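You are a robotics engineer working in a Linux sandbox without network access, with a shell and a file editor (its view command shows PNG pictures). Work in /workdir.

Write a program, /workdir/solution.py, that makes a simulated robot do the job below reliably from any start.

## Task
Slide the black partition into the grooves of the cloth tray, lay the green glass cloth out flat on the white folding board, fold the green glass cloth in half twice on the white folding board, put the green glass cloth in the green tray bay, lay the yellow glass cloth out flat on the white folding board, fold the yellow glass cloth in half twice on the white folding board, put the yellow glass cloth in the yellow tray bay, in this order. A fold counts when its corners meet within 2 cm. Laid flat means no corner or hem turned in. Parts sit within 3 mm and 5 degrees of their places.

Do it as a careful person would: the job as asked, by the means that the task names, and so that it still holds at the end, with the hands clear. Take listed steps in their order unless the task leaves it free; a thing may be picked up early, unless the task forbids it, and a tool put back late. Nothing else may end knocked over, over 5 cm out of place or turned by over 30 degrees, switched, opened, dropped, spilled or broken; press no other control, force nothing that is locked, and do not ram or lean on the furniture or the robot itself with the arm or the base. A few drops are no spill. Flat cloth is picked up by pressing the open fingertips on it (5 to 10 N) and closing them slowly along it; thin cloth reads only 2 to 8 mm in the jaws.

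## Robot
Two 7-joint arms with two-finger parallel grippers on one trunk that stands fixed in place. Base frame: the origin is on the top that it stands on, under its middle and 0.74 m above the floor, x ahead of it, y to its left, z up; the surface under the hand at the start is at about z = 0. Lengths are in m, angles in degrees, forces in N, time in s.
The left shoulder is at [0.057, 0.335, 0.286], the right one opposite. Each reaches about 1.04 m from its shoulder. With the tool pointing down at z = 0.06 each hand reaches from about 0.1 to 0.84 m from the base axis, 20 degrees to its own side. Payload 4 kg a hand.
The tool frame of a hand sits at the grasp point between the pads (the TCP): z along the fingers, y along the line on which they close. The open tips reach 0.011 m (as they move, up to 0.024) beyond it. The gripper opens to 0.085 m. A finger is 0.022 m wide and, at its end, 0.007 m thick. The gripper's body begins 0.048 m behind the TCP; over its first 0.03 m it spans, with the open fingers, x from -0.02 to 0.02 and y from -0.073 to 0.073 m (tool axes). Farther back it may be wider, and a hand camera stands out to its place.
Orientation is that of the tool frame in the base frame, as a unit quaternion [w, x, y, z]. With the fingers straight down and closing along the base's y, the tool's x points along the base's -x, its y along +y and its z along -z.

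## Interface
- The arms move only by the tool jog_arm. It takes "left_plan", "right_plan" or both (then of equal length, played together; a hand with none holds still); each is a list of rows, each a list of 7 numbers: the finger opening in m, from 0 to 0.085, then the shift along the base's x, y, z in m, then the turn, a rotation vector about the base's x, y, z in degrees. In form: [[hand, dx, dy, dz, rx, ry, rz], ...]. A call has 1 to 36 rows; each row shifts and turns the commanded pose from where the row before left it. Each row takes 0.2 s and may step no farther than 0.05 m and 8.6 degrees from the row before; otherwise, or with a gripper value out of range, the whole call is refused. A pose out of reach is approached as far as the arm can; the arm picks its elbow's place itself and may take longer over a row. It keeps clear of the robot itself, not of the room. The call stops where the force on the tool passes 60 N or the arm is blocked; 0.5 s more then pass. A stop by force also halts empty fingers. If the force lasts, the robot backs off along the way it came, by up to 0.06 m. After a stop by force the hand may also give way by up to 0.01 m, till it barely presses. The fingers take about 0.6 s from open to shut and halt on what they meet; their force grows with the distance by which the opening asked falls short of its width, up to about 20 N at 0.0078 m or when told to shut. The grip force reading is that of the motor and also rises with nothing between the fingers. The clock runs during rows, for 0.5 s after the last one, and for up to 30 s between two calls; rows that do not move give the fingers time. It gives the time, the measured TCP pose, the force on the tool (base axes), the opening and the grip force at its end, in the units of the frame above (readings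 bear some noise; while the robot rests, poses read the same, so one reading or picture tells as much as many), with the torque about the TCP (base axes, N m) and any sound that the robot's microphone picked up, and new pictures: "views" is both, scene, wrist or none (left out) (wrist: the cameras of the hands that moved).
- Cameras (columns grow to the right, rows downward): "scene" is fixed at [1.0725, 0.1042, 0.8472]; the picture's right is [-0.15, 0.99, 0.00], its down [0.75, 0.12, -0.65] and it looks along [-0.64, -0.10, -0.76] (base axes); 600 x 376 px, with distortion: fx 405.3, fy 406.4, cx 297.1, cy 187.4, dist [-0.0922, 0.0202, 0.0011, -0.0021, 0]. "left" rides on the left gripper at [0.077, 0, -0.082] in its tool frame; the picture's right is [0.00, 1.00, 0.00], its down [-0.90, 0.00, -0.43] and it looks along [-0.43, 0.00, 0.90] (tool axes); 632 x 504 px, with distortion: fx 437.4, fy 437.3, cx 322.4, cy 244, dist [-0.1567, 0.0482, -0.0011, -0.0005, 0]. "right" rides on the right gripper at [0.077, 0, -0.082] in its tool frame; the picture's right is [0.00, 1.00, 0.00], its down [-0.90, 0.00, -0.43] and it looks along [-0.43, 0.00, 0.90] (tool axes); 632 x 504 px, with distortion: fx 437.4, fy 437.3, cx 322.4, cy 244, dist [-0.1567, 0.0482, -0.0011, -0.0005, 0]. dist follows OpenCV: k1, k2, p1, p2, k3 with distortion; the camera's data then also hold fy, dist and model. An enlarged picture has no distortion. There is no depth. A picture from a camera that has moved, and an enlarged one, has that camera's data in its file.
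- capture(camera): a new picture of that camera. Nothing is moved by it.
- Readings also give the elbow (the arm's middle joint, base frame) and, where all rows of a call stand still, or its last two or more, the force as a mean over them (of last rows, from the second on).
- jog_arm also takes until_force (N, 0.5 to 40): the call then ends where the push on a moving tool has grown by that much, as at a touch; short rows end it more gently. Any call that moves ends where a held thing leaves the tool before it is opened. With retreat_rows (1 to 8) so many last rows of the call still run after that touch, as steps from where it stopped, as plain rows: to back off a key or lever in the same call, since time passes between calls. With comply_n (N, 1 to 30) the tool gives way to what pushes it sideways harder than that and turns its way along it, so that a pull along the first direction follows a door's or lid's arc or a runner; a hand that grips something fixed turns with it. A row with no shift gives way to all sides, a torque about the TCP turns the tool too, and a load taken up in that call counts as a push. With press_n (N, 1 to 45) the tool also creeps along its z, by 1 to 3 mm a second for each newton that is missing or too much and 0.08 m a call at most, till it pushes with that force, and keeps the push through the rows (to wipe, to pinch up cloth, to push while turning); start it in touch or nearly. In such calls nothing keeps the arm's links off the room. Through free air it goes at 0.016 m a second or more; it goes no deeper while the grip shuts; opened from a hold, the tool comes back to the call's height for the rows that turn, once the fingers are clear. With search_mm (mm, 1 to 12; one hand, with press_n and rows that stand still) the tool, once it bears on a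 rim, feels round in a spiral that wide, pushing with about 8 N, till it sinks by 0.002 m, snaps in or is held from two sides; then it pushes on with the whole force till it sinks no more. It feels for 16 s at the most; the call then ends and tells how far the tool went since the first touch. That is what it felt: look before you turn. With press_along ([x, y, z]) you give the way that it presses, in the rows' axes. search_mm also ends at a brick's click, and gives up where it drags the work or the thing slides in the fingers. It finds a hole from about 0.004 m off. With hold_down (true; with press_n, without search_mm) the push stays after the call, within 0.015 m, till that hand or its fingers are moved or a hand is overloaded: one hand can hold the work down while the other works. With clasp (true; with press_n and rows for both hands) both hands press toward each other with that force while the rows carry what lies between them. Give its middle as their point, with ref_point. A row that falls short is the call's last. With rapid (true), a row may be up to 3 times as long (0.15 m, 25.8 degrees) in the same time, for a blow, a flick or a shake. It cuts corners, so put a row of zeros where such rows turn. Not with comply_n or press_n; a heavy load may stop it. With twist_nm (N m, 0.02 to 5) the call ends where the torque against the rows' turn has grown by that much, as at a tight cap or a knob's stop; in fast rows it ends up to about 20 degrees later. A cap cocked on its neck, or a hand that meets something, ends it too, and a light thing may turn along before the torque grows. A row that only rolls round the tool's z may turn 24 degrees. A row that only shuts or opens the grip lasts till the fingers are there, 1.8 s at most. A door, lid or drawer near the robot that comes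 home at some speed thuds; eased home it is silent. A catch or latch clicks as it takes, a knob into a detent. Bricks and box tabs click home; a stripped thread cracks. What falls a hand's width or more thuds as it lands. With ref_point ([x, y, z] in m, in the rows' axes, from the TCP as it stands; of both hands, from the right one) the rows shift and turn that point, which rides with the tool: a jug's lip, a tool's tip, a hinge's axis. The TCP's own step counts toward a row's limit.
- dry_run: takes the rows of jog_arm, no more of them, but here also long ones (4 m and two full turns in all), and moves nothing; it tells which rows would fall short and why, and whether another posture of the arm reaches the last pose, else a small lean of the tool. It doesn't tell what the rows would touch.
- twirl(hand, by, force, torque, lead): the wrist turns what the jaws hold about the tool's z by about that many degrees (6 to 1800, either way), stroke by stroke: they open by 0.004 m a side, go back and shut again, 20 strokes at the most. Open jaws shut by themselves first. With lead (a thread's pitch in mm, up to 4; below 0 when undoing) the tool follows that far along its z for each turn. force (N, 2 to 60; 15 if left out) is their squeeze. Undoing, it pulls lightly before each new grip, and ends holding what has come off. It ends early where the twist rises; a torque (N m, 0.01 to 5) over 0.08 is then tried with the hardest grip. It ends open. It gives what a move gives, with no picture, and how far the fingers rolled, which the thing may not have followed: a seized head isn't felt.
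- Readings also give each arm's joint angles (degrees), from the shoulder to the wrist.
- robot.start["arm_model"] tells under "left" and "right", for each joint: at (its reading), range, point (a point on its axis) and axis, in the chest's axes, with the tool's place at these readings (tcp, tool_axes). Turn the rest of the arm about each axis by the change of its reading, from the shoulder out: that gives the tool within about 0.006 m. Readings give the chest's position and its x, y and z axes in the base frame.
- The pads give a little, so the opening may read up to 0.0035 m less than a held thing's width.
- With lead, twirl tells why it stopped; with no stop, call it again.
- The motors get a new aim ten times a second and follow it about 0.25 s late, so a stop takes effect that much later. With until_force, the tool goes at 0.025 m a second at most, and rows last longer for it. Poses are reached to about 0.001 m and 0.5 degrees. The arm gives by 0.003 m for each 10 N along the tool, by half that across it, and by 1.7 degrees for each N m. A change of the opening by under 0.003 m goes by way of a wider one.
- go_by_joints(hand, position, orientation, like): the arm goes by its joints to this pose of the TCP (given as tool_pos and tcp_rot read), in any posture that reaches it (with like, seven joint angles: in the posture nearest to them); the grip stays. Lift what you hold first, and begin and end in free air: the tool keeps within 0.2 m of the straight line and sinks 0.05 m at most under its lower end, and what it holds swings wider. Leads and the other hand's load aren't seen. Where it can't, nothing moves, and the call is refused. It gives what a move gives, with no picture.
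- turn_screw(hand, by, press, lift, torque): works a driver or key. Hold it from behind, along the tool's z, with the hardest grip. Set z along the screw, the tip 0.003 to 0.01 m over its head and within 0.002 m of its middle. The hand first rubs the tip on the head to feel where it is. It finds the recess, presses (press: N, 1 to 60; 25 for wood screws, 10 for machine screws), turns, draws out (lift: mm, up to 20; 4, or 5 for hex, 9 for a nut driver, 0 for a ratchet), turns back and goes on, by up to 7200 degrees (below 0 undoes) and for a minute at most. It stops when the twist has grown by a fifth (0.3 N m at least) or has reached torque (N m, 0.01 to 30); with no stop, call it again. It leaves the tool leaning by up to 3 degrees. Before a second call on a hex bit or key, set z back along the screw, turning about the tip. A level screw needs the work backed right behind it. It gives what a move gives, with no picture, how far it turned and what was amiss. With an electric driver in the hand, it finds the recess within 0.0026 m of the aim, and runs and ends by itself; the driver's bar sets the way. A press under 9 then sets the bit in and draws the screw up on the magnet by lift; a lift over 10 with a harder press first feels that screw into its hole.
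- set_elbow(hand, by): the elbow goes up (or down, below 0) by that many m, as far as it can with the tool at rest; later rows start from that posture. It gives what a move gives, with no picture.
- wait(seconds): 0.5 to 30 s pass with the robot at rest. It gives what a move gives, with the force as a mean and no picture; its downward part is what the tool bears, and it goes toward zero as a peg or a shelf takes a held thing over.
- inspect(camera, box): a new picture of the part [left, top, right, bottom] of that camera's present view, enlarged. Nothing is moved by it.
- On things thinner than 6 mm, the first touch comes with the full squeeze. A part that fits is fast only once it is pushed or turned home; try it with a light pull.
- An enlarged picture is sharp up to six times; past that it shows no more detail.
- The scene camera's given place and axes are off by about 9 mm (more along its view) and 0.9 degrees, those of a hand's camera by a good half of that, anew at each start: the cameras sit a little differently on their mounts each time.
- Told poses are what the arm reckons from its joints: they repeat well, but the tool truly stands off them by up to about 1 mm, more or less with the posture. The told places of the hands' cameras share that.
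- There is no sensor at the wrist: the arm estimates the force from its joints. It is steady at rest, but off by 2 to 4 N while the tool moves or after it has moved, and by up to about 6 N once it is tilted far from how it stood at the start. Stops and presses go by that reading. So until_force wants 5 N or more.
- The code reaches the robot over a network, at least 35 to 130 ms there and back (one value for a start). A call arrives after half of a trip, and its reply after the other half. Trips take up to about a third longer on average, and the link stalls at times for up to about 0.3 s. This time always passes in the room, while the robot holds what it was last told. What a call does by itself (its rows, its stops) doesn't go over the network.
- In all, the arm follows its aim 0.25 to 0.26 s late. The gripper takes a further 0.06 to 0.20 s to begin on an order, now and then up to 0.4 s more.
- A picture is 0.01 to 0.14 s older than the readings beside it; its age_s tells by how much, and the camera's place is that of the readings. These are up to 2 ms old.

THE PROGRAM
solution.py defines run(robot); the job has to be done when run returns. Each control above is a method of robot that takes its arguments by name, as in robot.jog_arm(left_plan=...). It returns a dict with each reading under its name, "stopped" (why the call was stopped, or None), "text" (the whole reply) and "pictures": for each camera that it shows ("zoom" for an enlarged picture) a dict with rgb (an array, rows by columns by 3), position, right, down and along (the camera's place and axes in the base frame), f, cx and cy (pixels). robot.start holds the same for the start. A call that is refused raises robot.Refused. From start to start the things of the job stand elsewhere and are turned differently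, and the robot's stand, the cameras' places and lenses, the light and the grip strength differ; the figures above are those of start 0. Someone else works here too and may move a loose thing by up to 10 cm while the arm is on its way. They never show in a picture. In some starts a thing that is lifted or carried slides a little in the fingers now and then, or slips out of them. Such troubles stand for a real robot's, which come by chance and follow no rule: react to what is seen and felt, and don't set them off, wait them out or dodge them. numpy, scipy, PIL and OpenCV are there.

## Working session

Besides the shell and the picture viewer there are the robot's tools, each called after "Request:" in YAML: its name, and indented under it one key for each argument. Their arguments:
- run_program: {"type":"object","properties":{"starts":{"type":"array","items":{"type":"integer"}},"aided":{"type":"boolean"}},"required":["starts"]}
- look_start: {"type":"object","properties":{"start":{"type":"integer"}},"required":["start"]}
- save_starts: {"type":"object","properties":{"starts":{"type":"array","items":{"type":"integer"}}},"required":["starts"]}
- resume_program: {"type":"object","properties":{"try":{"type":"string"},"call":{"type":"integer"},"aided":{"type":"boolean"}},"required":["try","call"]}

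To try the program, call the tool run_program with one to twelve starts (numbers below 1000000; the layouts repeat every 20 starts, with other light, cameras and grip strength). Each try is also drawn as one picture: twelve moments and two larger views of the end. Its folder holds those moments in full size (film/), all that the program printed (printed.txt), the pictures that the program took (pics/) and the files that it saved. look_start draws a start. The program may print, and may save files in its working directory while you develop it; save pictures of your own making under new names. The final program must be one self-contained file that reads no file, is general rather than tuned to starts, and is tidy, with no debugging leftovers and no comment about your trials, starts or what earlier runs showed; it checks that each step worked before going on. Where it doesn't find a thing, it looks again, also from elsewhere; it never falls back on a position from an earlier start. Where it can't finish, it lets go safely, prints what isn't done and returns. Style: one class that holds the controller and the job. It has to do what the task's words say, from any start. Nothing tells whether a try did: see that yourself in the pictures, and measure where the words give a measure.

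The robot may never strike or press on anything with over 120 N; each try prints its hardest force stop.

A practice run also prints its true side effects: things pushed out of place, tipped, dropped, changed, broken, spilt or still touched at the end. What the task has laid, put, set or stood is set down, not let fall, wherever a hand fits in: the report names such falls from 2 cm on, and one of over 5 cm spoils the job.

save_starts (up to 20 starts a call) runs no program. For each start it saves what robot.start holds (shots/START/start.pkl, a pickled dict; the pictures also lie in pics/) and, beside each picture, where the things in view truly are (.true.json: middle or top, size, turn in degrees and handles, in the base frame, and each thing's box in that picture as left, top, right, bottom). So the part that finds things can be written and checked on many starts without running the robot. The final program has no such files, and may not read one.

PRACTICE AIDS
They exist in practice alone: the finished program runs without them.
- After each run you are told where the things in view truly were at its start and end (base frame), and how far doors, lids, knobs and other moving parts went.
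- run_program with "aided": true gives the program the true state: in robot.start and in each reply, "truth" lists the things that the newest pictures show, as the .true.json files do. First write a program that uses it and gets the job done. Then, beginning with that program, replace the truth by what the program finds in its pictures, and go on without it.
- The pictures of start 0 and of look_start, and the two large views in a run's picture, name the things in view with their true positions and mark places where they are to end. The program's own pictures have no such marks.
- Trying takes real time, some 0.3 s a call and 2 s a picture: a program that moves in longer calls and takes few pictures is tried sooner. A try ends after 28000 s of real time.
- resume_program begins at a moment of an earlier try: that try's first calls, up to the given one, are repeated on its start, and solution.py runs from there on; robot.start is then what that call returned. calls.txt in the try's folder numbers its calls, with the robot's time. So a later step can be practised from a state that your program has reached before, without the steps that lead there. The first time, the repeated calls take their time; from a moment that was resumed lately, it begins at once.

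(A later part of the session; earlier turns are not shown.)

```bash
cd /workdir/dev; cat p5_clothmove.py p6_flat.py
```

```text
    # ---------------------------------------------------------------- handling a cloth

    def spot(self, hand, place, way, stay=True, then=0.0):
        """A place at which a hand closes along this way, with a yaw that leaves room for a turn by so much.

        With stay, the finger to which the way points stays where it lands and the other comes to it."""
        options = self.wrap(self.heading(way) - 90, 180) + 180 * np.arange(-2, 3)
        yaw = min(options, key=lambda option: max(abs(SIDE[hand] * y - 145) for y in (option, option + then)))
        return SimpleNamespace(place=place, yaw=yaw, stay=self.unit(way) * stay)

    def lean_at(self, hand, spot):
        """How far the hand has to lean to reach this spot with both fingertips."""
        return np.hypot(*self.by_tips(hand, np.append(spot.place, 0.005), spot.yaw, way=self.way(spot.yaw))[4:])

    def has_room(self, hand, spot, opening=BITE):
        """Whether the hand reaches this spot and its fingers, so far open, come down clear of the tray and the stand."""
        span = spot.place + np.linspace(-1, 1, 7)[:, None] * (opening / 2 + 0.015) * self.way(spot.yaw + 90)
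        gaps = [(np.abs(self.within(frame, span)) - np.array(size[:2]) / 2).max(1).min()
                for frame, size in ((self.tray, TRAY), (self.stand, STAND)) if frame is not None]
        return self.lean_at(hand, spot) < 28 and min(gaps) > 0.016 and spot.place[0] > 0.17 and SIDE[hand] * spot.place[1] > -0.22

    def splay(self, places):
        """For hands at these places, the leans that keep their wrists and cameras apart; of two close ones the left stays upright."""
        middle = np.mean(list(places.values()), 0)
        half = max(np.linalg.norm(middle - place) for place in places.values())
        return {h: self.unit(middle - place) * np.clip(320 * (0.1 - half), 0, 18) * (1 - SIDE[h] * (half < 0.06)) for h, place in places.items()}

    def touching(self, spots):
        """The poses in which the fingertips nearly touch at these spots."""
        leans = self.splay({h: spot.place for h, spot in spots.items()})
        if len(spots) == 2 and spots["left"].place[1] - spots["right"].place[1] < 0.1:
            near = min(spots, key=lambda h: spots[h].place[0])
            way = self.way(spots[near].yaw)
            leans[near] = max(np.linalg.norm(leans[near]), 12) * way * np.sign(way @ (spots[near].place - self.shoulder[near][:2]))
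        return {h: self.by_tips(h, np.append(spot.place, self.surface(spot.place) + 0.004), spot.yaw, leans[h], self.way(spot.yaw))
                for h, spot in spots.items()}

    def land(self, spots, opening, seen):
        """Brings the fingertips down to their spots, unless the cloth turns out not to lie as it was seen."""
        self.grip.update({h: opening for h in spots})
        down = self.touching(spots)
        return (self.travel({h: pose + [0, 0, 0.055, 0, 0, 0] for h, pose in down.items()}, height=0.1, rest=2)
                and all(self.agreement(h, spot.place, seen) > 0.5 for h, spot in spots.items())
                and (self.move({h: [pose] for h, pose in down.items()}, step=0.025) or not self.now["stopped"]))

    def press(self, drifts, rows, force=6.0, opening=None, turn=0.0):
        """Presses the fingertips down; then, over so many rows, each hand drifts and turns so far and the jaws go to this opening.

        Closing jaws start slowly, which gives flat cloth the time to buckle."""
        plans = {}
        for h, drift in drifts.items():
            change = 0.0 if opening is None else opening - self.grip[h]
            gone = np.linspace(0, 1, rows + 1) ** (1.35 if change < 0 else 1)
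            plans[h] = [[self.grip[h]] + [0] * 6] * 4 + [[self.grip[h] + change * share, *np.multiply(drift, step), 0, 0, 0, turn * step]
                                                         for share, step in zip(gone[1:], np.diff(gone))]
            self.grip[h], self.pressed[h] = max(self.grip[h] + change, 0.0), force
        self.jog(plans, press_n=force)

    def pinch(self, spots, seen, opening=BITE, gathered=0.016, rows=5, force=7.5):
        """Pinches cloth up: gathers it to a ridge of this width while pressing, eases off, and shuts on the ridge."""
        if not (all(self.has_room(h, spot, opening) for h, spot in spots.items()) and self.land(spots, opening, seen)):
            return False
        self.press({h: spot.stay * (opening - gathered) / 2 for h, spot in spots.items()}, rows, force, gathered)
        self.lift(spots, 0.0016)
        self.set_grip(spots, 0.0, 1)
        for h, spot in spots.items():
            self.load[h] = SimpleNamespace(cloth=True, opening=opening, stay=spot.stay @ self.way(spot.yaw + 90))
        self.lift(spots, 0.02, step=0.01)
        caught = all(self.now[h + "_opening"] > 0.00155 for h in spots)
        self.misses = 0 if caught else self.misses + 1
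        return caught

    def inward(self, hand):
        """The way from a pinching hand to the finger that stayed; nothing if both moved."""
        return self.load[hand].stay * self.way(self.where(hand)[3] + 90)

    def put_down(self, hands=HANDS):
        """Sets pinched cloth down and opens the fingers while they press, which draws the ridge flat again.

        The fingers come down slanting inward, so that the loose tip is wiped outward and not under."""
        hands = [h for h in hands if self.load[h]]
        if not hands:
            return
        if max(self.tips(h)[2] for h in hands) > 0.07:
            if not any(self.holds(h) for h in hands):
                return self.let_go(hands, 0.03)
            self.carry([self.together(hands, self.at(self.board, -0.05, 0), 0.035)], step=0.025)
        inward = {h: self.inward(h) for h in hands}
        spots = {h: SimpleNamespace(place=self.tips(h)[:2] + 0.02 * inward[h], yaw=self.where(h)[3]) for h in hands}
        self.move({h: [pose] for h, pose in self.touching(spots).items()}, step=0.012)
        opening = max(self.load[h].opening for h in hands) + 0.004
        self.press({h: -inward[h] * (opening / 2 + 0.023) for h in hands}, 4, opening=opening)
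        self.load.update({h: None for h in hands})
        self.lift(hands, 0.06)

    def together(self, hands, middle, z, turn=0.0, tilt=(0.0, 0.0), wider=0.0):
        """Poses that take the hands as one: the middle of their fingertips to this place, turned about it and tilted."""
        centre = np.mean([self.tips(h)[:2] for h in hands], 0)
        arms = {h: self.tips(h)[:2] - centre for h in hands}
        places = {h: middle + self.way(self.heading(arm) + turn) * (np.linalg.norm(arm) + wider / 2) for h, arm in arms.items()}
        tilting, poses = Rotation.from_rotvec([tilt[1], -tilt[0], 0], degrees=True), {}
        for h, lean in self.splay(places).items():
            pose = self.pose((0, 0, 0), self.where(h)[3] + turn, lean)
            pose = self.as_pose(pose[:3], tilting * self.attitude(pose), pose[3])
            poses[h] = self.by_tips(h, np.append(places[h], z), pose[3], pose[4:])
        return poses

    def carry(self, stations, **options):
        """Takes the hands through these stations; tells whether nothing stopped them and they still hold the cloth."""
        self.move({h: [station[h] for station in stations] for h in stations[0]}, **options)
        return all(self.holds(h) for h in stations[0]) and ("until_force" in options or not self.now["stopped"])

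    def hang(self, hands, place, z, turn=0.0):
        """Lifts the cloth off and brings it over this place."""
        start = np.mean([self.tips(h)[:2] for h in hands], 0)
        return self.carry([self.together(hands, start + (place - start) * gone, z * high, turn * gone)
                           for gone, high in ((0.1, 0.5), (0.3, 0.9), (0.65, 1), (1, 1))], step=0.035, rest=1)

    def drape(self, hands, end, z, tilt=0.0):
        """Trails the hanging cloth down until the fingertips are at this place and height."""
        start = np.mean([self.tips(h) for h in hands], 0)
        back = self.unit(start[:2] - end)
        return self.carry([self.together(hands, start[:2] + (end - start[:2]) * gone, z + (start[2] - z) * high, 0, back * tilt * gone)
                           for gone, high in ((0.27, 0.8), (0.55, 0.54), (0.82, 0.23), (1, 0))], step=0.025)

    def draw_over_edge(self, hands, length, end, z, tilt=0.0):
        """Lets the end of the hanging cloth down past the table's far edge and draws the cloth back over it.

        The edge wipes the trailing corners straight. The fingertips end at this (x, y) of the board."""
        start = self.within(self.board, np.mean([self.tips(h) for h in hands], 0))
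        beyond = self.edge + 0.025 + 0.12 * length
        path = [(beyond, length + 0.03), (beyond, 0.6 * length), (self.edge - 0.25 * length, 0.4 * length),
                (self.edge - 0.7 * length, max(0.22 * length, z)), (end[0], z)]
        return self.carry([self.together(hands, self.at(self.board, x, np.interp(x, (end[0], beyond), (end[1], start[1]))), height,
                                         tilt=tilt * self.way(self.board[2])) for x, height in path], step=0.028)

    # ---------------------------------------------------------------- laying a cloth flat

    def corner_spot(self, hand, corner, then=0.0):
        """A pinch along a corner's diagonal: farther in after a miss, and a little askew where the hand then reaches better."""
        outer = corner.tip + (0.018 + 0.006 * (self.misses % 3)) * corner.inward
        ways = {skew: self.way(self.heading(corner.inward) + skew) for skew in (0, 10, -10, 20, -20)}
        spots = {skew: self.spot(hand, outer + BITE / 2 * way, way, then=then) for skew, way in ways.items()}
        return spots[min(spots, key=lambda skew: max(self.lean_at(hand, spots[skew]), 12) + 0.5 * abs(skew))]

    def hem_spot(self, hand, seen, corner, leg, along, inset=0.012, **options):
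        """A pinch along one of a corner's hems, so far from its tip."""
        ends = seen.ring[(corner.index + (1, -1)[leg] * (int(1000 * along) + np.array([-20, 20]))) % len(seen.ring)]
        way = self.unit(ends[1] - ends[0])
        return self.spot(hand, ends.mean(0) + inset * self.way(self.heading(way) + (90, -90)[leg]), way, **options)

    @staticmethod
    def lies_free(corner):
        """Whether a corner is a square one with long, straight hems, as a single layer has them."""
        return corner.merit > 0.4 and corner.lengths.min() > 0.08

    def grasp_spot(self, hand, seen, corner):
        """A corner that lies free is taken along its diagonal, any other by its longer hem."""
        then = self.wrap(self.board[2] - self.heading(corner.inward))
        if self.lies_free(corner) or corner.lengths.max() < 0.045:
            return self.corner_spot(hand, corner, then)
        return self.hem_spot(hand, seen, corner, int(corner.lengths.argmax()), 0.043, then=then)

    def trail(self, hand):
        """Hangs the cloth from one hand and draws it out across the board, toward the robot."""
        side, yaw = SIDE[hand], self.where(hand)[3]
        goals = yaw + self.wrap(self.board[2] - self.heading(self.inward(hand))) + 360 * np.arange(-1, 2)
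        goal = side * np.clip(min(side * goals, key=lambda y: abs(y - 180)), 60, 270)
        return (self.hang([hand], self.at(self.board, 0.12, -0.045 - side * 0.03), 0.36, goal - yaw)
                and self.draw_over_edge([hand], 0.33, (-0.145, -0.03 + side * 0.07), 0.032))

    def hang_across(self, x, y, z, span=0.0):
        """Hangs the cloth from both hands, side by side and at least this far apart, over this place of the board."""
        apart, top = (self.tips("left") - self.tips("right"))[:2], self.at(self.board, x, y)
        held = self.hang(HANDS, top, z, self.wrap(self.board[2] + 90 - self.heading(apart)))
        if held and span > np.linalg.norm(apart) + 0.002:
            held = self.carry([self.together(HANDS, top, z, wider=min(span - np.linalg.norm(apart), 0.06))], step=0.005, until_force=6)
        return held

    def lay_by_corners(self, sense):
        """Lays the cloth, held at two neighbouring corners, on the middle of the board; sense is the way it is drawn along x."""
        if sense < 0 and self.hang_across(0.1, 0, 0.26, 0.18):
            self.draw_over_edge(HANDS, 0.23, (-0.078, 0), 0.032)
        if sense > 0 and self.hang_across(-0.2, 0, 0.26, 0.18):
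            self.drape(HANDS, self.at(self.board, 0.09, 0), 0.032)
        self.put_down()

    def hem_odds(self, seen, a, b):
        """How likely it is that these corners of the outline are the two ends of one of the cloth's hems."""
        hem = b.tip - a.tip
        if not (0.215 < np.linalg.norm(hem) < 0.3 and min(a.legs[0] @ self.unit(hem), -b.legs[1] @ self.unit(hem)) > 0.88):
            return 0.0
        along = (b.index - a.index) % len(seen.ring) / 1000
        return 1 / (1 + np.exp(47 * abs(along - CLOTH) + 13 * (a.relief + b.relief) - 0.8 * np.log(a.merit * b.merit) - 4.3))

    def lay_by_pair(self, seen, skip):
        """Takes the two best neighbouring corners and lays the cloth out by them; tells whether there were any."""
        options = []
        for a, b in itertools.permutations([c for c in seen.corners if c.merit > 0.1], 2):
            odds = self.hem_odds(seen, a, b)
            for sense, ends in ((-1, (a, b)), (1, (b, a))):
                turn = self.wrap(self.board[2] + sense * 90 - self.heading(b.tip - a.tip))
                if odds > np.interp(seen.cover, (0.42, 0.56, 0.75), (1, 0.3, 0.02)) and abs(turn) < 110:
                    spots = {h: self.corner_spot(h, c, turn) for h, c in zip(HANDS, ends)}
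                    if all(self.has_room(h, spot) for h, spot in spots.items()):
                        options.append((odds - abs(turn) / 900 - 0.1 * (sense > 0), sense, spots))
        if not options:
            return False
        options.sort(key=lambda option: -option[0])
        _, sense, spots = options[skip % min(len(options), 3)]
        if self.pinch(spots, seen):
            self.lay_by_corners(sense)
        self.put_down()
        return True

    def can_join(self, holder, spot):
        """Whether the other hand can pinch at this spot without the arms crossing."""
        ahead, aside = self.within((*self.tips(holder)[:2], self.board[2]), spot.place)
        return self.has_room(OTHER[holder], spot) and SIDE[holder] * aside < 0.3 * abs(ahead)

    def lay_with_neighbour(self, holder, seen, single):
        """Lays the cloth out by the held corner and by a free one whose hem runs to it; tells whether there was one.

        Unless that corner is known to be a single layer, it is taken by this hem, clear of what may lie on it."""
        free = OTHER[holder]
        for corner in seen.corners:
            back = self.tips(holder)[:2] - corner.tip
            leg = int(np.argmax(corner.legs @ back))
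            likely = corner.merit > 0.2 if single else corner.merit > 0.55 and corner.lengths.min() > 0.055
            if likely and 0.16 < np.linalg.norm(back) < 0.265 and corner.legs[leg] @ self.unit(back) > 0.88:
                then = self.wrap(self.board[2] + SIDE[holder] * 90 - self.heading(back))
                spot = self.corner_spot(free, corner, then) if single else self.hem_spot(free, seen, corner, leg, 0.043, then=then)
                if self.can_join(holder, spot):
                    if self.pinch({free: spot}, seen):
                        self.lay_by_corners(-1)
                    return True
        return False

    def open_out(self, holder, seen, tail, least):
        """Takes a hem near the trailing corner as well and doubles the cloth askew, which lays a neighbour of the held corner bare.

        Tells whether a hem of at least this length lay free for that."""
        free, side, back = OTHER[holder], SIDE[holder], self.tips(holder)[:2] - tail.tip
        for leg in np.argsort(-side * tail.legs @ self.way(self.board[2] + 90)):
            spot = self.hem_spot(free, seen, tail, leg, np.clip(tail.lengths[leg] - 0.035, 0.07, 0.1), stay=False, then=-side * 90)
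            if (np.linalg.norm(back) > 0.265 and tail.merit > 0.3 and tail.lengths[leg] > least
                    and tail.legs[leg] @ self.unit(back) < 0.89 and self.can_join(holder, spot)):
                if (self.pinch({free: spot}, seen) and self.hang_across(-0.15, side * 0.015, 0.26)
                        and self.drape(HANDS, self.at(self.board, 0.125, side * 0.015), 0.032)):
                    self.put_down([free])
                    self.lay_with_neighbour(holder, self.overlook(holder, seen.colour), True)
                return True
        return False

    def first_grasp(self, seen, skip):
        """A hand and a spot at which to take the cloth up: by a corner, or else by its edge."""
        hands = HANDS if self.within(self.board, seen.centre)[1] > 0.03 else HANDS[::-1]
        options = [[(h, self.grasp_spot(h, seen, corner)) for h in hands] for corner in seen.corners]
        for point in sorted(seen.ring[::40], key=lambda p: np.linalg.norm(p - self.board[:2])):
            inward = self.unit(seen.centre - point)
            options.append([(h, self.spot(h, point + 0.044 * inward, inward)) for h in hands])
        options = [fit[0] for fit in ([grasp for grasp in option if self.has_room(*grasp)] for option in options) if fit]
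        if not options:
            raise RuntimeError("the %s cloth lies out of reach" % seen.colour)
        return options[skip % len(options)]

    def unfurl(self, seen, skip):
        """Trails the cloth by one corner after another until the other hand finds a hem by which to open it out."""
        hand, spot = self.first_grasp(seen, skip)
        for least in (0.1, 0.085, 0.05):
            if not (self.pinch({hand: spot}, seen) and self.trail(hand)):
                break
            held, seen = self.tips(hand)[:2], self.overlook(hand, seen.colour)
            if not seen.corners:
                break
            tail = max(seen.corners, key=lambda c: (c.merit + 0.05) * np.exp(np.linalg.norm(c.tip - held) / 0.03))
            if self.lay_with_neighbour(hand, seen, False) or self.open_out(hand, seen, tail, least):
                break
            self.put_down()
            if self.has_room(OTHER[hand], self.grasp_spot(OTHER[hand], seen, tail)):
                hand = OTHER[hand]
            spot = self.grasp_spot(hand, seen, tail)
        self.put_down()

    def square(self, seen):
        """The quad's corners (far right, far left, near left, near right), how far each is blunted, and the sides."""
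        tips, short = self.quad(seen.ring)
        first = int(np.argmax(self.within(self.board, tips) @ [1, -1]))
        tips, short = np.roll(tips, -first, 0), np.roll(short, -first)
        return tips, short, np.linalg.norm(np.roll(tips, -1, 0) - tips, axis=1)

    def sharpness(self, seen):
        """The merits of the four corners of a cloth that lies nearly open; nothing for one that is turned in."""
        tips, short, _ = self.square(seen)
        return [max([c.merit for c in seen.corners if np.linalg.norm(c.tip - tip) < 0.014 and gap < 0.009], default=0.0)
                for tip, gap in zip(tips, short)]

    def drag(self, seen, sense):
        """Pulls the cloth a little way by its far or its near corners, which draws out wrinkles and sets it straight."""
        tips = self.square(seen)[0]
        x = sense * (0.112 + max(sense * self.within(self.board, tips.mean(0))[0] + 0.018, 0.0))
        spots = {h: SimpleNamespace(place=tips[k] + 0.035 * self.unit(tips.mean(0) - tips[k]), yaw=SIDE[h] * 90)
                 for h, k in zip(HANDS, (1, 0) if sense > 0 else (2, 3))}
        if all(self.has_room(h, spot, 0.0) for h, spot in spots.items()) and self.land(spots, 0.0, seen):
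            self.press({h: self.at(self.board, x, SIDE[h] * 0.1135) - spot.place for h, spot in spots.items()}, 8, 5)
            self.lift(HANDS, 0.04)

    def lay_flat(self, colour):
        """Works on the cloth until it lies flat on the board; gives what was seen of it last."""
        drags = unfurled = stuck = 0
        cover = -1.0
        while self.now["clock"] < PATIENCE:
            seen = self.find_cloth(colour)
            tips, short, sides = self.square(seen)
            local, nearly = self.within(self.board, tips), seen.cover > 0.82 and sides.min() > 0.2
            if nearly:
                sharp, centred = min(self.sharpness(seen)) > 0.2, np.abs(local).max() < 0.17
                slack = max(CLOTH - sides.min(), (1 - seen.cover) * CLOTH)
                if sharp and centred and slack < (0.01 if drags < 2 else 0.015):
                    return seen
                if drags < 2 + sharp and short.max() < 0.011 and sides.min() > 0.235 and (sharp or slack > 0.01 or not drags):
                    far_slack = sides[2] - sides[0]
                    self.drag(seen, np.sign(far_slack) if abs(far_slack) > 0.006 and not drags else -1 if local[:, 0].mean() > 0 else 1)
                    drags += 1
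                    continue
            stuck = stuck + 1 if -0.1 < seen.cover - cover < (0.02 if nearly else 0.06) else 0
            drags, cover = 0, seen.cover
            if stuck > (8 if nearly else 3) or not self.lay_by_pair(seen, stuck // 2 if nearly else stuck):
                self.unfurl(seen, unfurled // 2)
                unfurled, cover = unfurled + 1, -1.0
        raise RuntimeError("the %s cloth could not be laid flat" % colour)
```

```bash
cd /workdir/dev; cat p7_fold.py p8_job.py run_final.txt
```

```text
    # ---------------------------------------------------------------- folding

    def points(self, seen):
        """The very tips of a four-sided outline, in the order that square() has."""
        tips, found = self.square(seen)[0], []
        for k, tip in enumerate(tips):
            out = self.unit(self.unit(tip - tips[k - 1]) + self.unit(tip - tips[(k + 1) % 4]))
            found.append(seen.ring[np.argmax(seen.ring @ out - (np.linalg.norm(seen.ring - tip, axis=1) > 0.03))] + 0.0028 * out)
        return np.array(found)

    def has_shape(self, seen, shares, slack):
        """Whether the outline fills a rectangle with these shares of the cloth's side, as it does when the layers' corners meet."""
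        sides = np.sort(cv2.minAreaRect(seen.ring.astype(np.float32))[1])
        return np.all(np.abs(sides - CLOTH * np.array(shares)) < slack) and seen.cover * CLOTH ** 2 > 0.8 * sides.prod()

    def square_up(self, seen):
        """Stretches a flat cloth that lies askew along its shorter diagonal; gives the cloth as it then lies."""
        tips = self.points(seen)
        short, long = sorted((tips[[1, 3]], tips[[2, 0]]), key=lambda ends: np.linalg.norm(ends[0] - ends[1]))
        short_by, way = np.linalg.norm(long[0] - long[1]) - np.linalg.norm(short[0] - short[1]), self.unit(short[0] - short[1])
        if short_by < 0.007:
            return seen
        spots = {h: SimpleNamespace(place=end - SIDE[h] * 0.035 * way, yaw=SIDE[h] * 90) for h, end in zip(HANDS, short)}
        if self.land(spots, 0.0, seen):
            by = min(0.0045 + short_by / 2, 0.018)
            self.press({h: SIDE[h] * way * by for h in HANDS}, 2 + int(by / 0.005), 10)
            self.lift(HANDS, 0.04)
        return self.find_cloth(seen.colour)

    def lift_ridge(self, seen):
        """Pinches the flat cloth at the middle of its left and its right hem and lifts it until its halves slope down to either side.

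        Tells whether its corners are going to meet; a second lift pulls out a loop that may have formed beside the fingers."""
        tips = self.points(seen)
        left, right = tips[[1, 2]].mean(0), tips[[0, 3]].mean(0)
        line = np.array([*(left + right) / 2, self.heading(left - right)])
        local = self.within(line, seen.ring)
        crossing = local[np.argsort(np.abs(local[:, 1]))[:48], 0]
        ends = {h: np.median(crossing[SIDE[h] * (crossing - crossing.mean()) >= 0]) - SIDE[h] * 0.011 for h in HANDS}
        spots = {h: SimpleNamespace(place=self.at(line, ends[h], 0), yaw=line[2] + yaw, stay=np.zeros(2)) for h, yaw in zip(HANDS, (0, -180))}
        return self.pinch(spots, seen, gathered=0.006, force=9) and any(
            self.lift(HANDS, 0.03, rest=1) and all(self.will_meet(h, seen.colour, SIDE[h] * (left - right)) for h in HANDS) for _ in range(2))

    def slip_off(self, hands):
        """Opens the fingers and draws them off the cloth along their length, so that they don't roll it."""
        self.set_grip(hands, 0.022)
        self.load.update({h: None for h in hands})
        self.move({h: [self.in_reach(h, self.backed(self.where(h), 0.06))] for h in hands}, step=0.02)

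    def fold_once(self, seen):
        """Lifts the flat cloth by its middle until both halves hang together, and lays them down with the spine toward the robot.

        Gives the doubled cloth as seen, or None."""
        if not (self.has_shape(seen, (1, 1), 0.04) and self.lift_ridge(seen)):
            return None
        middle, apart = np.mean([self.tips(h)[:2] for h in HANDS], 0), (self.tips("left") - self.tips("right"))[:2]
        turn = self.wrap(self.board[2] + 90 - self.heading(apart))
        stations = [self.together(HANDS, middle + gone * (self.at(self.board, 0.13, 0) - middle), 0.165, gone * turn, wider=gone * 0.003)
                    for gone in np.linspace(0, 1, 2 + int(abs(turn) / 14))]
        if not (self.carry(stations, step=0.03) and self.draw_over_edge(HANDS, CLOTH / 2, (0, 0), 0.014, 30)):
            return None
        self.slip_off(HANDS)
        seen = self.find_cloth(seen.colour, (0.05, 0))
        return seen if self.has_shape(seen, (0.53, 1), (0.022, 0.03)) else None

    def hang_out(self, seen, quarters, hands):
        """Presses on the folded cloth, turns it by so many quarters and slides it until its far end stands out over the table's edge.

        What counts are the sides of these hands. Gives the cloth as it is then seen and the lengths of its left and right side, or None."""
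        sides, tips = [HANDS.index(h) for h in hands], np.roll(self.points(seen), quarters, 0)
        lengths = np.linalg.norm(tips[[1, 0]] - tips[[2, 3]], axis=1)
        length = lengths[sides].mean()
        for _ in range(4):
            along = self.unit(tips[0] + tips[1] - tips[2] - tips[3])
            behind, turn = min(length / 2, length - 0.09), self.wrap(self.board[2] - self.heading(along))
            start = tips[2:].mean(0) + (behind + (tips[2:][sides].mean(0) - tips[2:].mean(0)) @ along) * along
            if self.land({"left": self.spot("left", start, self.way(self.heading(along) + 90 * (length < 0.2)), then=turn)}, 0.08, seen):
                drift = self.at(self.board, self.edge + OVERHANG - length + behind, -0.075) - start
                self.press({"left": drift}, 3 + int(max(abs(turn) / 8, np.linalg.norm(drift) / 0.014)), 5, turn=turn)
                self.lift(["left"], 0.05)
                quarters = 0
            cover, seen = seen.cover, self.find_cloth(seen.colour, (self.edge + OVERHANG - length / 2, -0.075))
            if not 0.7 < seen.cover / cover < 1.3:
                return None
            tips = np.roll(self.points(seen), quarters, 0)
            near = self.within(self.board, tips[2:])
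            if not quarters and abs(near[sides, 0].mean() + length - self.edge - OVERHANG) < 0.006 and abs(near[:, 1].mean() + 0.075) < 0.03:
                return seen, lengths
        return None

    def beside(self, hand, place, z, opening=0.0, yaw=180.0, slant=55.0):
        """The pose in which a hand, slanting in from its own side, has its lower fingertip at this place of the board."""
        self.grip[hand], inward = opening, self.way(self.board[2] - SIDE[hand] * 90)
        middle = self.at(self.board, *place, z) + opening / 2 * np.append(self.way(slant)[0] * inward, self.way(slant)[1])
        return self.by_tips(hand, middle, self.board[2] + SIDE[hand] * yaw, slant * inward, self.way(self.board[2]), FULL_REACH)

    def move_upper_finger(self, places, z, opening, *attitude):
        """Opens or shuts slanting jaws while their lower fingertips stay at these places; the jaws follow a row behind the arm."""
        plans = {}
        for h, place in places.items():
            openings = np.linspace(self.grip[h], opening, 2 + int(abs(opening - self.grip[h]) / 0.015))
            steps = np.diff([self.beside(h, place, z, o, *attitude)[:3] for o in openings], axis=0)
            plans[h] = [[o, *step, 0, 0, 0] for o, step in zip(openings, steps)] + [[opening] + [0] * 6] * 2
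        self.jog(plans)

    def clamp(self, hands, seen, layers):
        """Takes cloth that stands out over the table's edge from the side, with one finger under its so many layers."""
        def route(hand, *stops):
            return [self.beside(hand, places[hand] + [0, SIDE[hand] * out], z, OPEN) for out, z in stops]

        ring, depth = self.within(self.board, seen.ring), 0.016 + 0.0035 * layers
        hems = ring[np.argsort(np.abs(ring[:, 0] - self.edge + 0.004))[:20], 1]
        places = {h: np.array([self.edge + 0.023, SIDE[h] * (np.max(SIDE[h] * hems) - depth)]) for h in hands}
        for h in hands:
            places[h][0] += 0.0012 * route(h, (0, -0.048))[0][4:] @ self.way(self.board[2])
        clear, held = depth + 0.012, []
        if not self.travel({h: route(h, (clear, 0.02))[0] for h in hands}, height=0.12):
            return False
        for h in hands:
            if self.move({h: route(h, (clear, -0.048), (0, -0.048))}, step=0.015) and self.move({h: route(h, (0, 0.004))}, step=0.008):
                self.move_upper_finger({h: places[h]}, 0.004, 0.0)
            held.append(h)
            if not (self.holds(h) and self.now[h + "_opening"] > 0.001 * layers - 0.0003):
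                for hand in held[::-1]:
                    z = 0.004 if self.grip[hand] == 0 else -0.048
                    self.move_upper_finger({hand: places[hand]}, z, OPEN)
                    self.move({hand: route(hand, (clear, z), (clear, 0.04))}, step=0.02)
                return False
        self.load.update({h: SimpleNamespace(cloth=True, opening=0.03, stay=0.0) for h in hands})
        return True

    def lay_over(self, seen, lengths):
        """Carries the clamped end of the doubled cloth, whose sides are so long, over to its near end and lets go."""
        tips, starts, ends = self.within(self.board, self.points(seen)), {h: self.within(self.board, self.tips(h)) for h in HANDS}, {}
        along = self.unit(tips[0] + tips[1] - tips[2] - tips[3])
        for h, start in starts.items():
            share = self.cross(along, start - tips[2]) / self.cross(along, tips[3] - tips[2])
            near, length = tips[2] + share * (tips[3] - tips[2]), lengths @ (1 - share, share)
            ends[h] = start + (length - 2 * (start - near) @ along + 0.002) * along
        arc = ((0.03, 0.03, 170, 55), (0.2, 0.062, 140, 55), (0.45, 0.104, 95, 55), (0.68, 0.098, 60, 52), (0.85, 0.068, 35, 48),
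               (0.96, 0.036, 15, 45), (1, 0.023, 5, 45))
        if not self.carry([{h: self.beside(h, start + gone * (ends[h] - start) - [0, SIDE[h] * 0.006 * self.way(yaw)[1]], z, 0.0, yaw, slant)
                            for h, start in starts.items()} for gone, z, yaw, slant in arc], step=0.018, rest=1):
            self.slip_off(HANDS)
            return False
        self.move_upper_finger(ends, 0.023, 0.014, 5, 45)
        self.load.update({h: None for h in HANDS})
        self.move({h: [self.beside(h, end + [0, SIDE[h] * out], z, 0.014, 5, 45) for out, z in ((0.008, 0.028), (0.032, 0.034), (0.042, 0.06))]
                   for h, end in ends.items()}, step=0.012)
        return True

    def fold_twice(self, seen):
        """Takes one end of the doubled cloth at the table's edge and lays it on the other; gives the folded cloth as seen, or None."""
        seen, lengths = self.hang_out(seen, 1, HANDS) or (None, None)
        if seen is None or not (self.clamp(HANDS, seen, 2) and self.lay_over(seen, lengths)):
            return None
        seen = self.find_cloth(seen.colour, (0.04, -0.075))
        return seen if self.has_shape(seen, (0.52, 0.52), 0.025) else None

    # ---------------------------------------------------------------- storing

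    def bay(self, colour):
        """The frame of this colour's bay; its y points away from the board."""
        return np.array([*self.at(self.tray, BAY_OFFSET if colour == "green" else -BAY_OFFSET, 0), self.wrap(self.tray[2], 180)])

    def lay_in_bay(self, colour):
        """Lifts the cloth by its corners and draws it into its bay along the diagonal; tells whether it stayed in the fingers."""
        def station(frame, place, z, yaw, slant):
            return {"left": self.by_tips("left", self.at(frame, *place, z), frame[2] + yaw, slant * self.way(frame[2] - 90))}

        start = self.within(self.board, self.tips("left"))
        if not self.carry([station(self.board, start - back, *rest) for back, *rest in
                           ((0.01, 0.05, 175, 52), (0.05, 0.14, 155, 45), (0.08, 0.22, 145, 38))], step=0.025):
            return False
        self.follow_tray()
        bay, end = self.bay(colour), np.array([0.054, 0.036])
        path = ((0.16, 0.23, 145, 38), (0.1, 0.16, 145, 36), (0.055, 0.09, 150, 35), (0.028, 0.045, 158, 35), (0.014, 0.025, 162, 35),
                (0.0, 0.022, 165, 35))
        if not self.carry([station(bay, end - before, *rest) for before, *rest in path], step=0.022):
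            return False
        self.slip_off(["left"])
        return True

    def off_walls(self, colour):
        """The way in which the cloth has to be drawn to come off the walls of its bay; nothing if it lies on none."""
        bay = self.bay(colour)
        pic, way = self.view("left", bay, 0.38, 180, 10), np.zeros(2)
        for heading, reach in ((bay[2] + 90, TRAY[1] / 2), (bay[2] - 90, TRAY[1] / 2),
                               (self.heading(bay[:2] - self.tray[:2]), TRAY[0] / 2 - BAY_OFFSET)):
            wall = (*bay[:2], heading)
            top = self.at(wall, reach - np.linspace(0.001, 0.003, 5)[:, None], np.linspace(-0.08, 0.08, 80)[:, None, None])
            way -= self.way(heading) * (self.coloured(self.sample(pic, top, TRAY[2]), colour).mean() > 0.1)
        return way

    def draw_in(self, colour, way):
        """Presses on a cloth that lies partly in its bay and draws it this way."""
        bay, self.grip["left"] = self.bay(colour), 0.06
        down = self.by_tips("left", np.append(bay[:2] - 0.025 * way, TRAY_FLOOR + 0.01), bay[2] + 180)
        if self.travel({"left": down + [0, 0, 0.07, 0, 0, 0]}):
            self.move({"left": [down]}, step=0.005, until_force=6)
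            self.press({"left": 0.02 * way}, 4)
            self.lift(["left"], 0.08)

    def store(self, seen):
        """Puts the folded cloth into its bay; tells whether it is seen to lie there."""
        colour = seen.colour
        self.follow_tray()
        seen, _ = self.hang_out(seen, -1, ["left"]) or (None, None)
        if seen is None or not (self.clamp(["left"], seen, 4) and self.lay_in_bay(colour)):
            return False
        for _ in range(4):
            way = self.off_walls(colour)
            if not way.any():
                return True
            self.draw_in(colour, way)
        return False

    # ---------------------------------------------------------------- the job

    def free_hands(self):
        """Sets down whatever the hands hold."""
        for h in HANDS:
            if self.load[h] and not self.load[h].cloth:
                self.set_plate_down(h)
        self.put_down()

    def persist(self, step, tries, failure):
        """Repeats a step until it tells that it worked."""
        for _ in range(tries):
            worked = False
            with contextlib.suppress(self.robot.Refused):
                worked = step()
            self.free_hands()
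            if worked:
                return
        raise RuntimeError(failure)

    def do_cloth(self, colour):
        def attempt():
            doubled = self.fold_once(self.square_up(self.lay_flat(colour)))
            folded = doubled and self.fold_twice(doubled)
            return folded and self.store(folded)

        self.persist(attempt, 10, "the %s cloth could not be folded and stored" % colour)

    def work(self):
        """Does the job; where it can't, it lets go and says what is left."""
        left = ["fitting the partition", "the green cloth", "the yellow cloth"]
        try:
            self.persist(self.calibrate, 3, "the board and the tray could not be measured")
            self.persist(self.fit_partition, 6, "the partition did not go into the grooves")
            for colour in ("green", "yellow"):
                del left[0]
                self.do_cloth(colour)
            left.clear()
        except RuntimeError as trouble:
            print("Stopped: %s." % trouble)
        finally:
            self.free_hands()
            self.park()
            print("Not done: %s." % ", ".join(left) if left else "The partition is fitted and both cloths lie folded in their bays.")


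def run(robot):
    ClothJob(robot).work()
```

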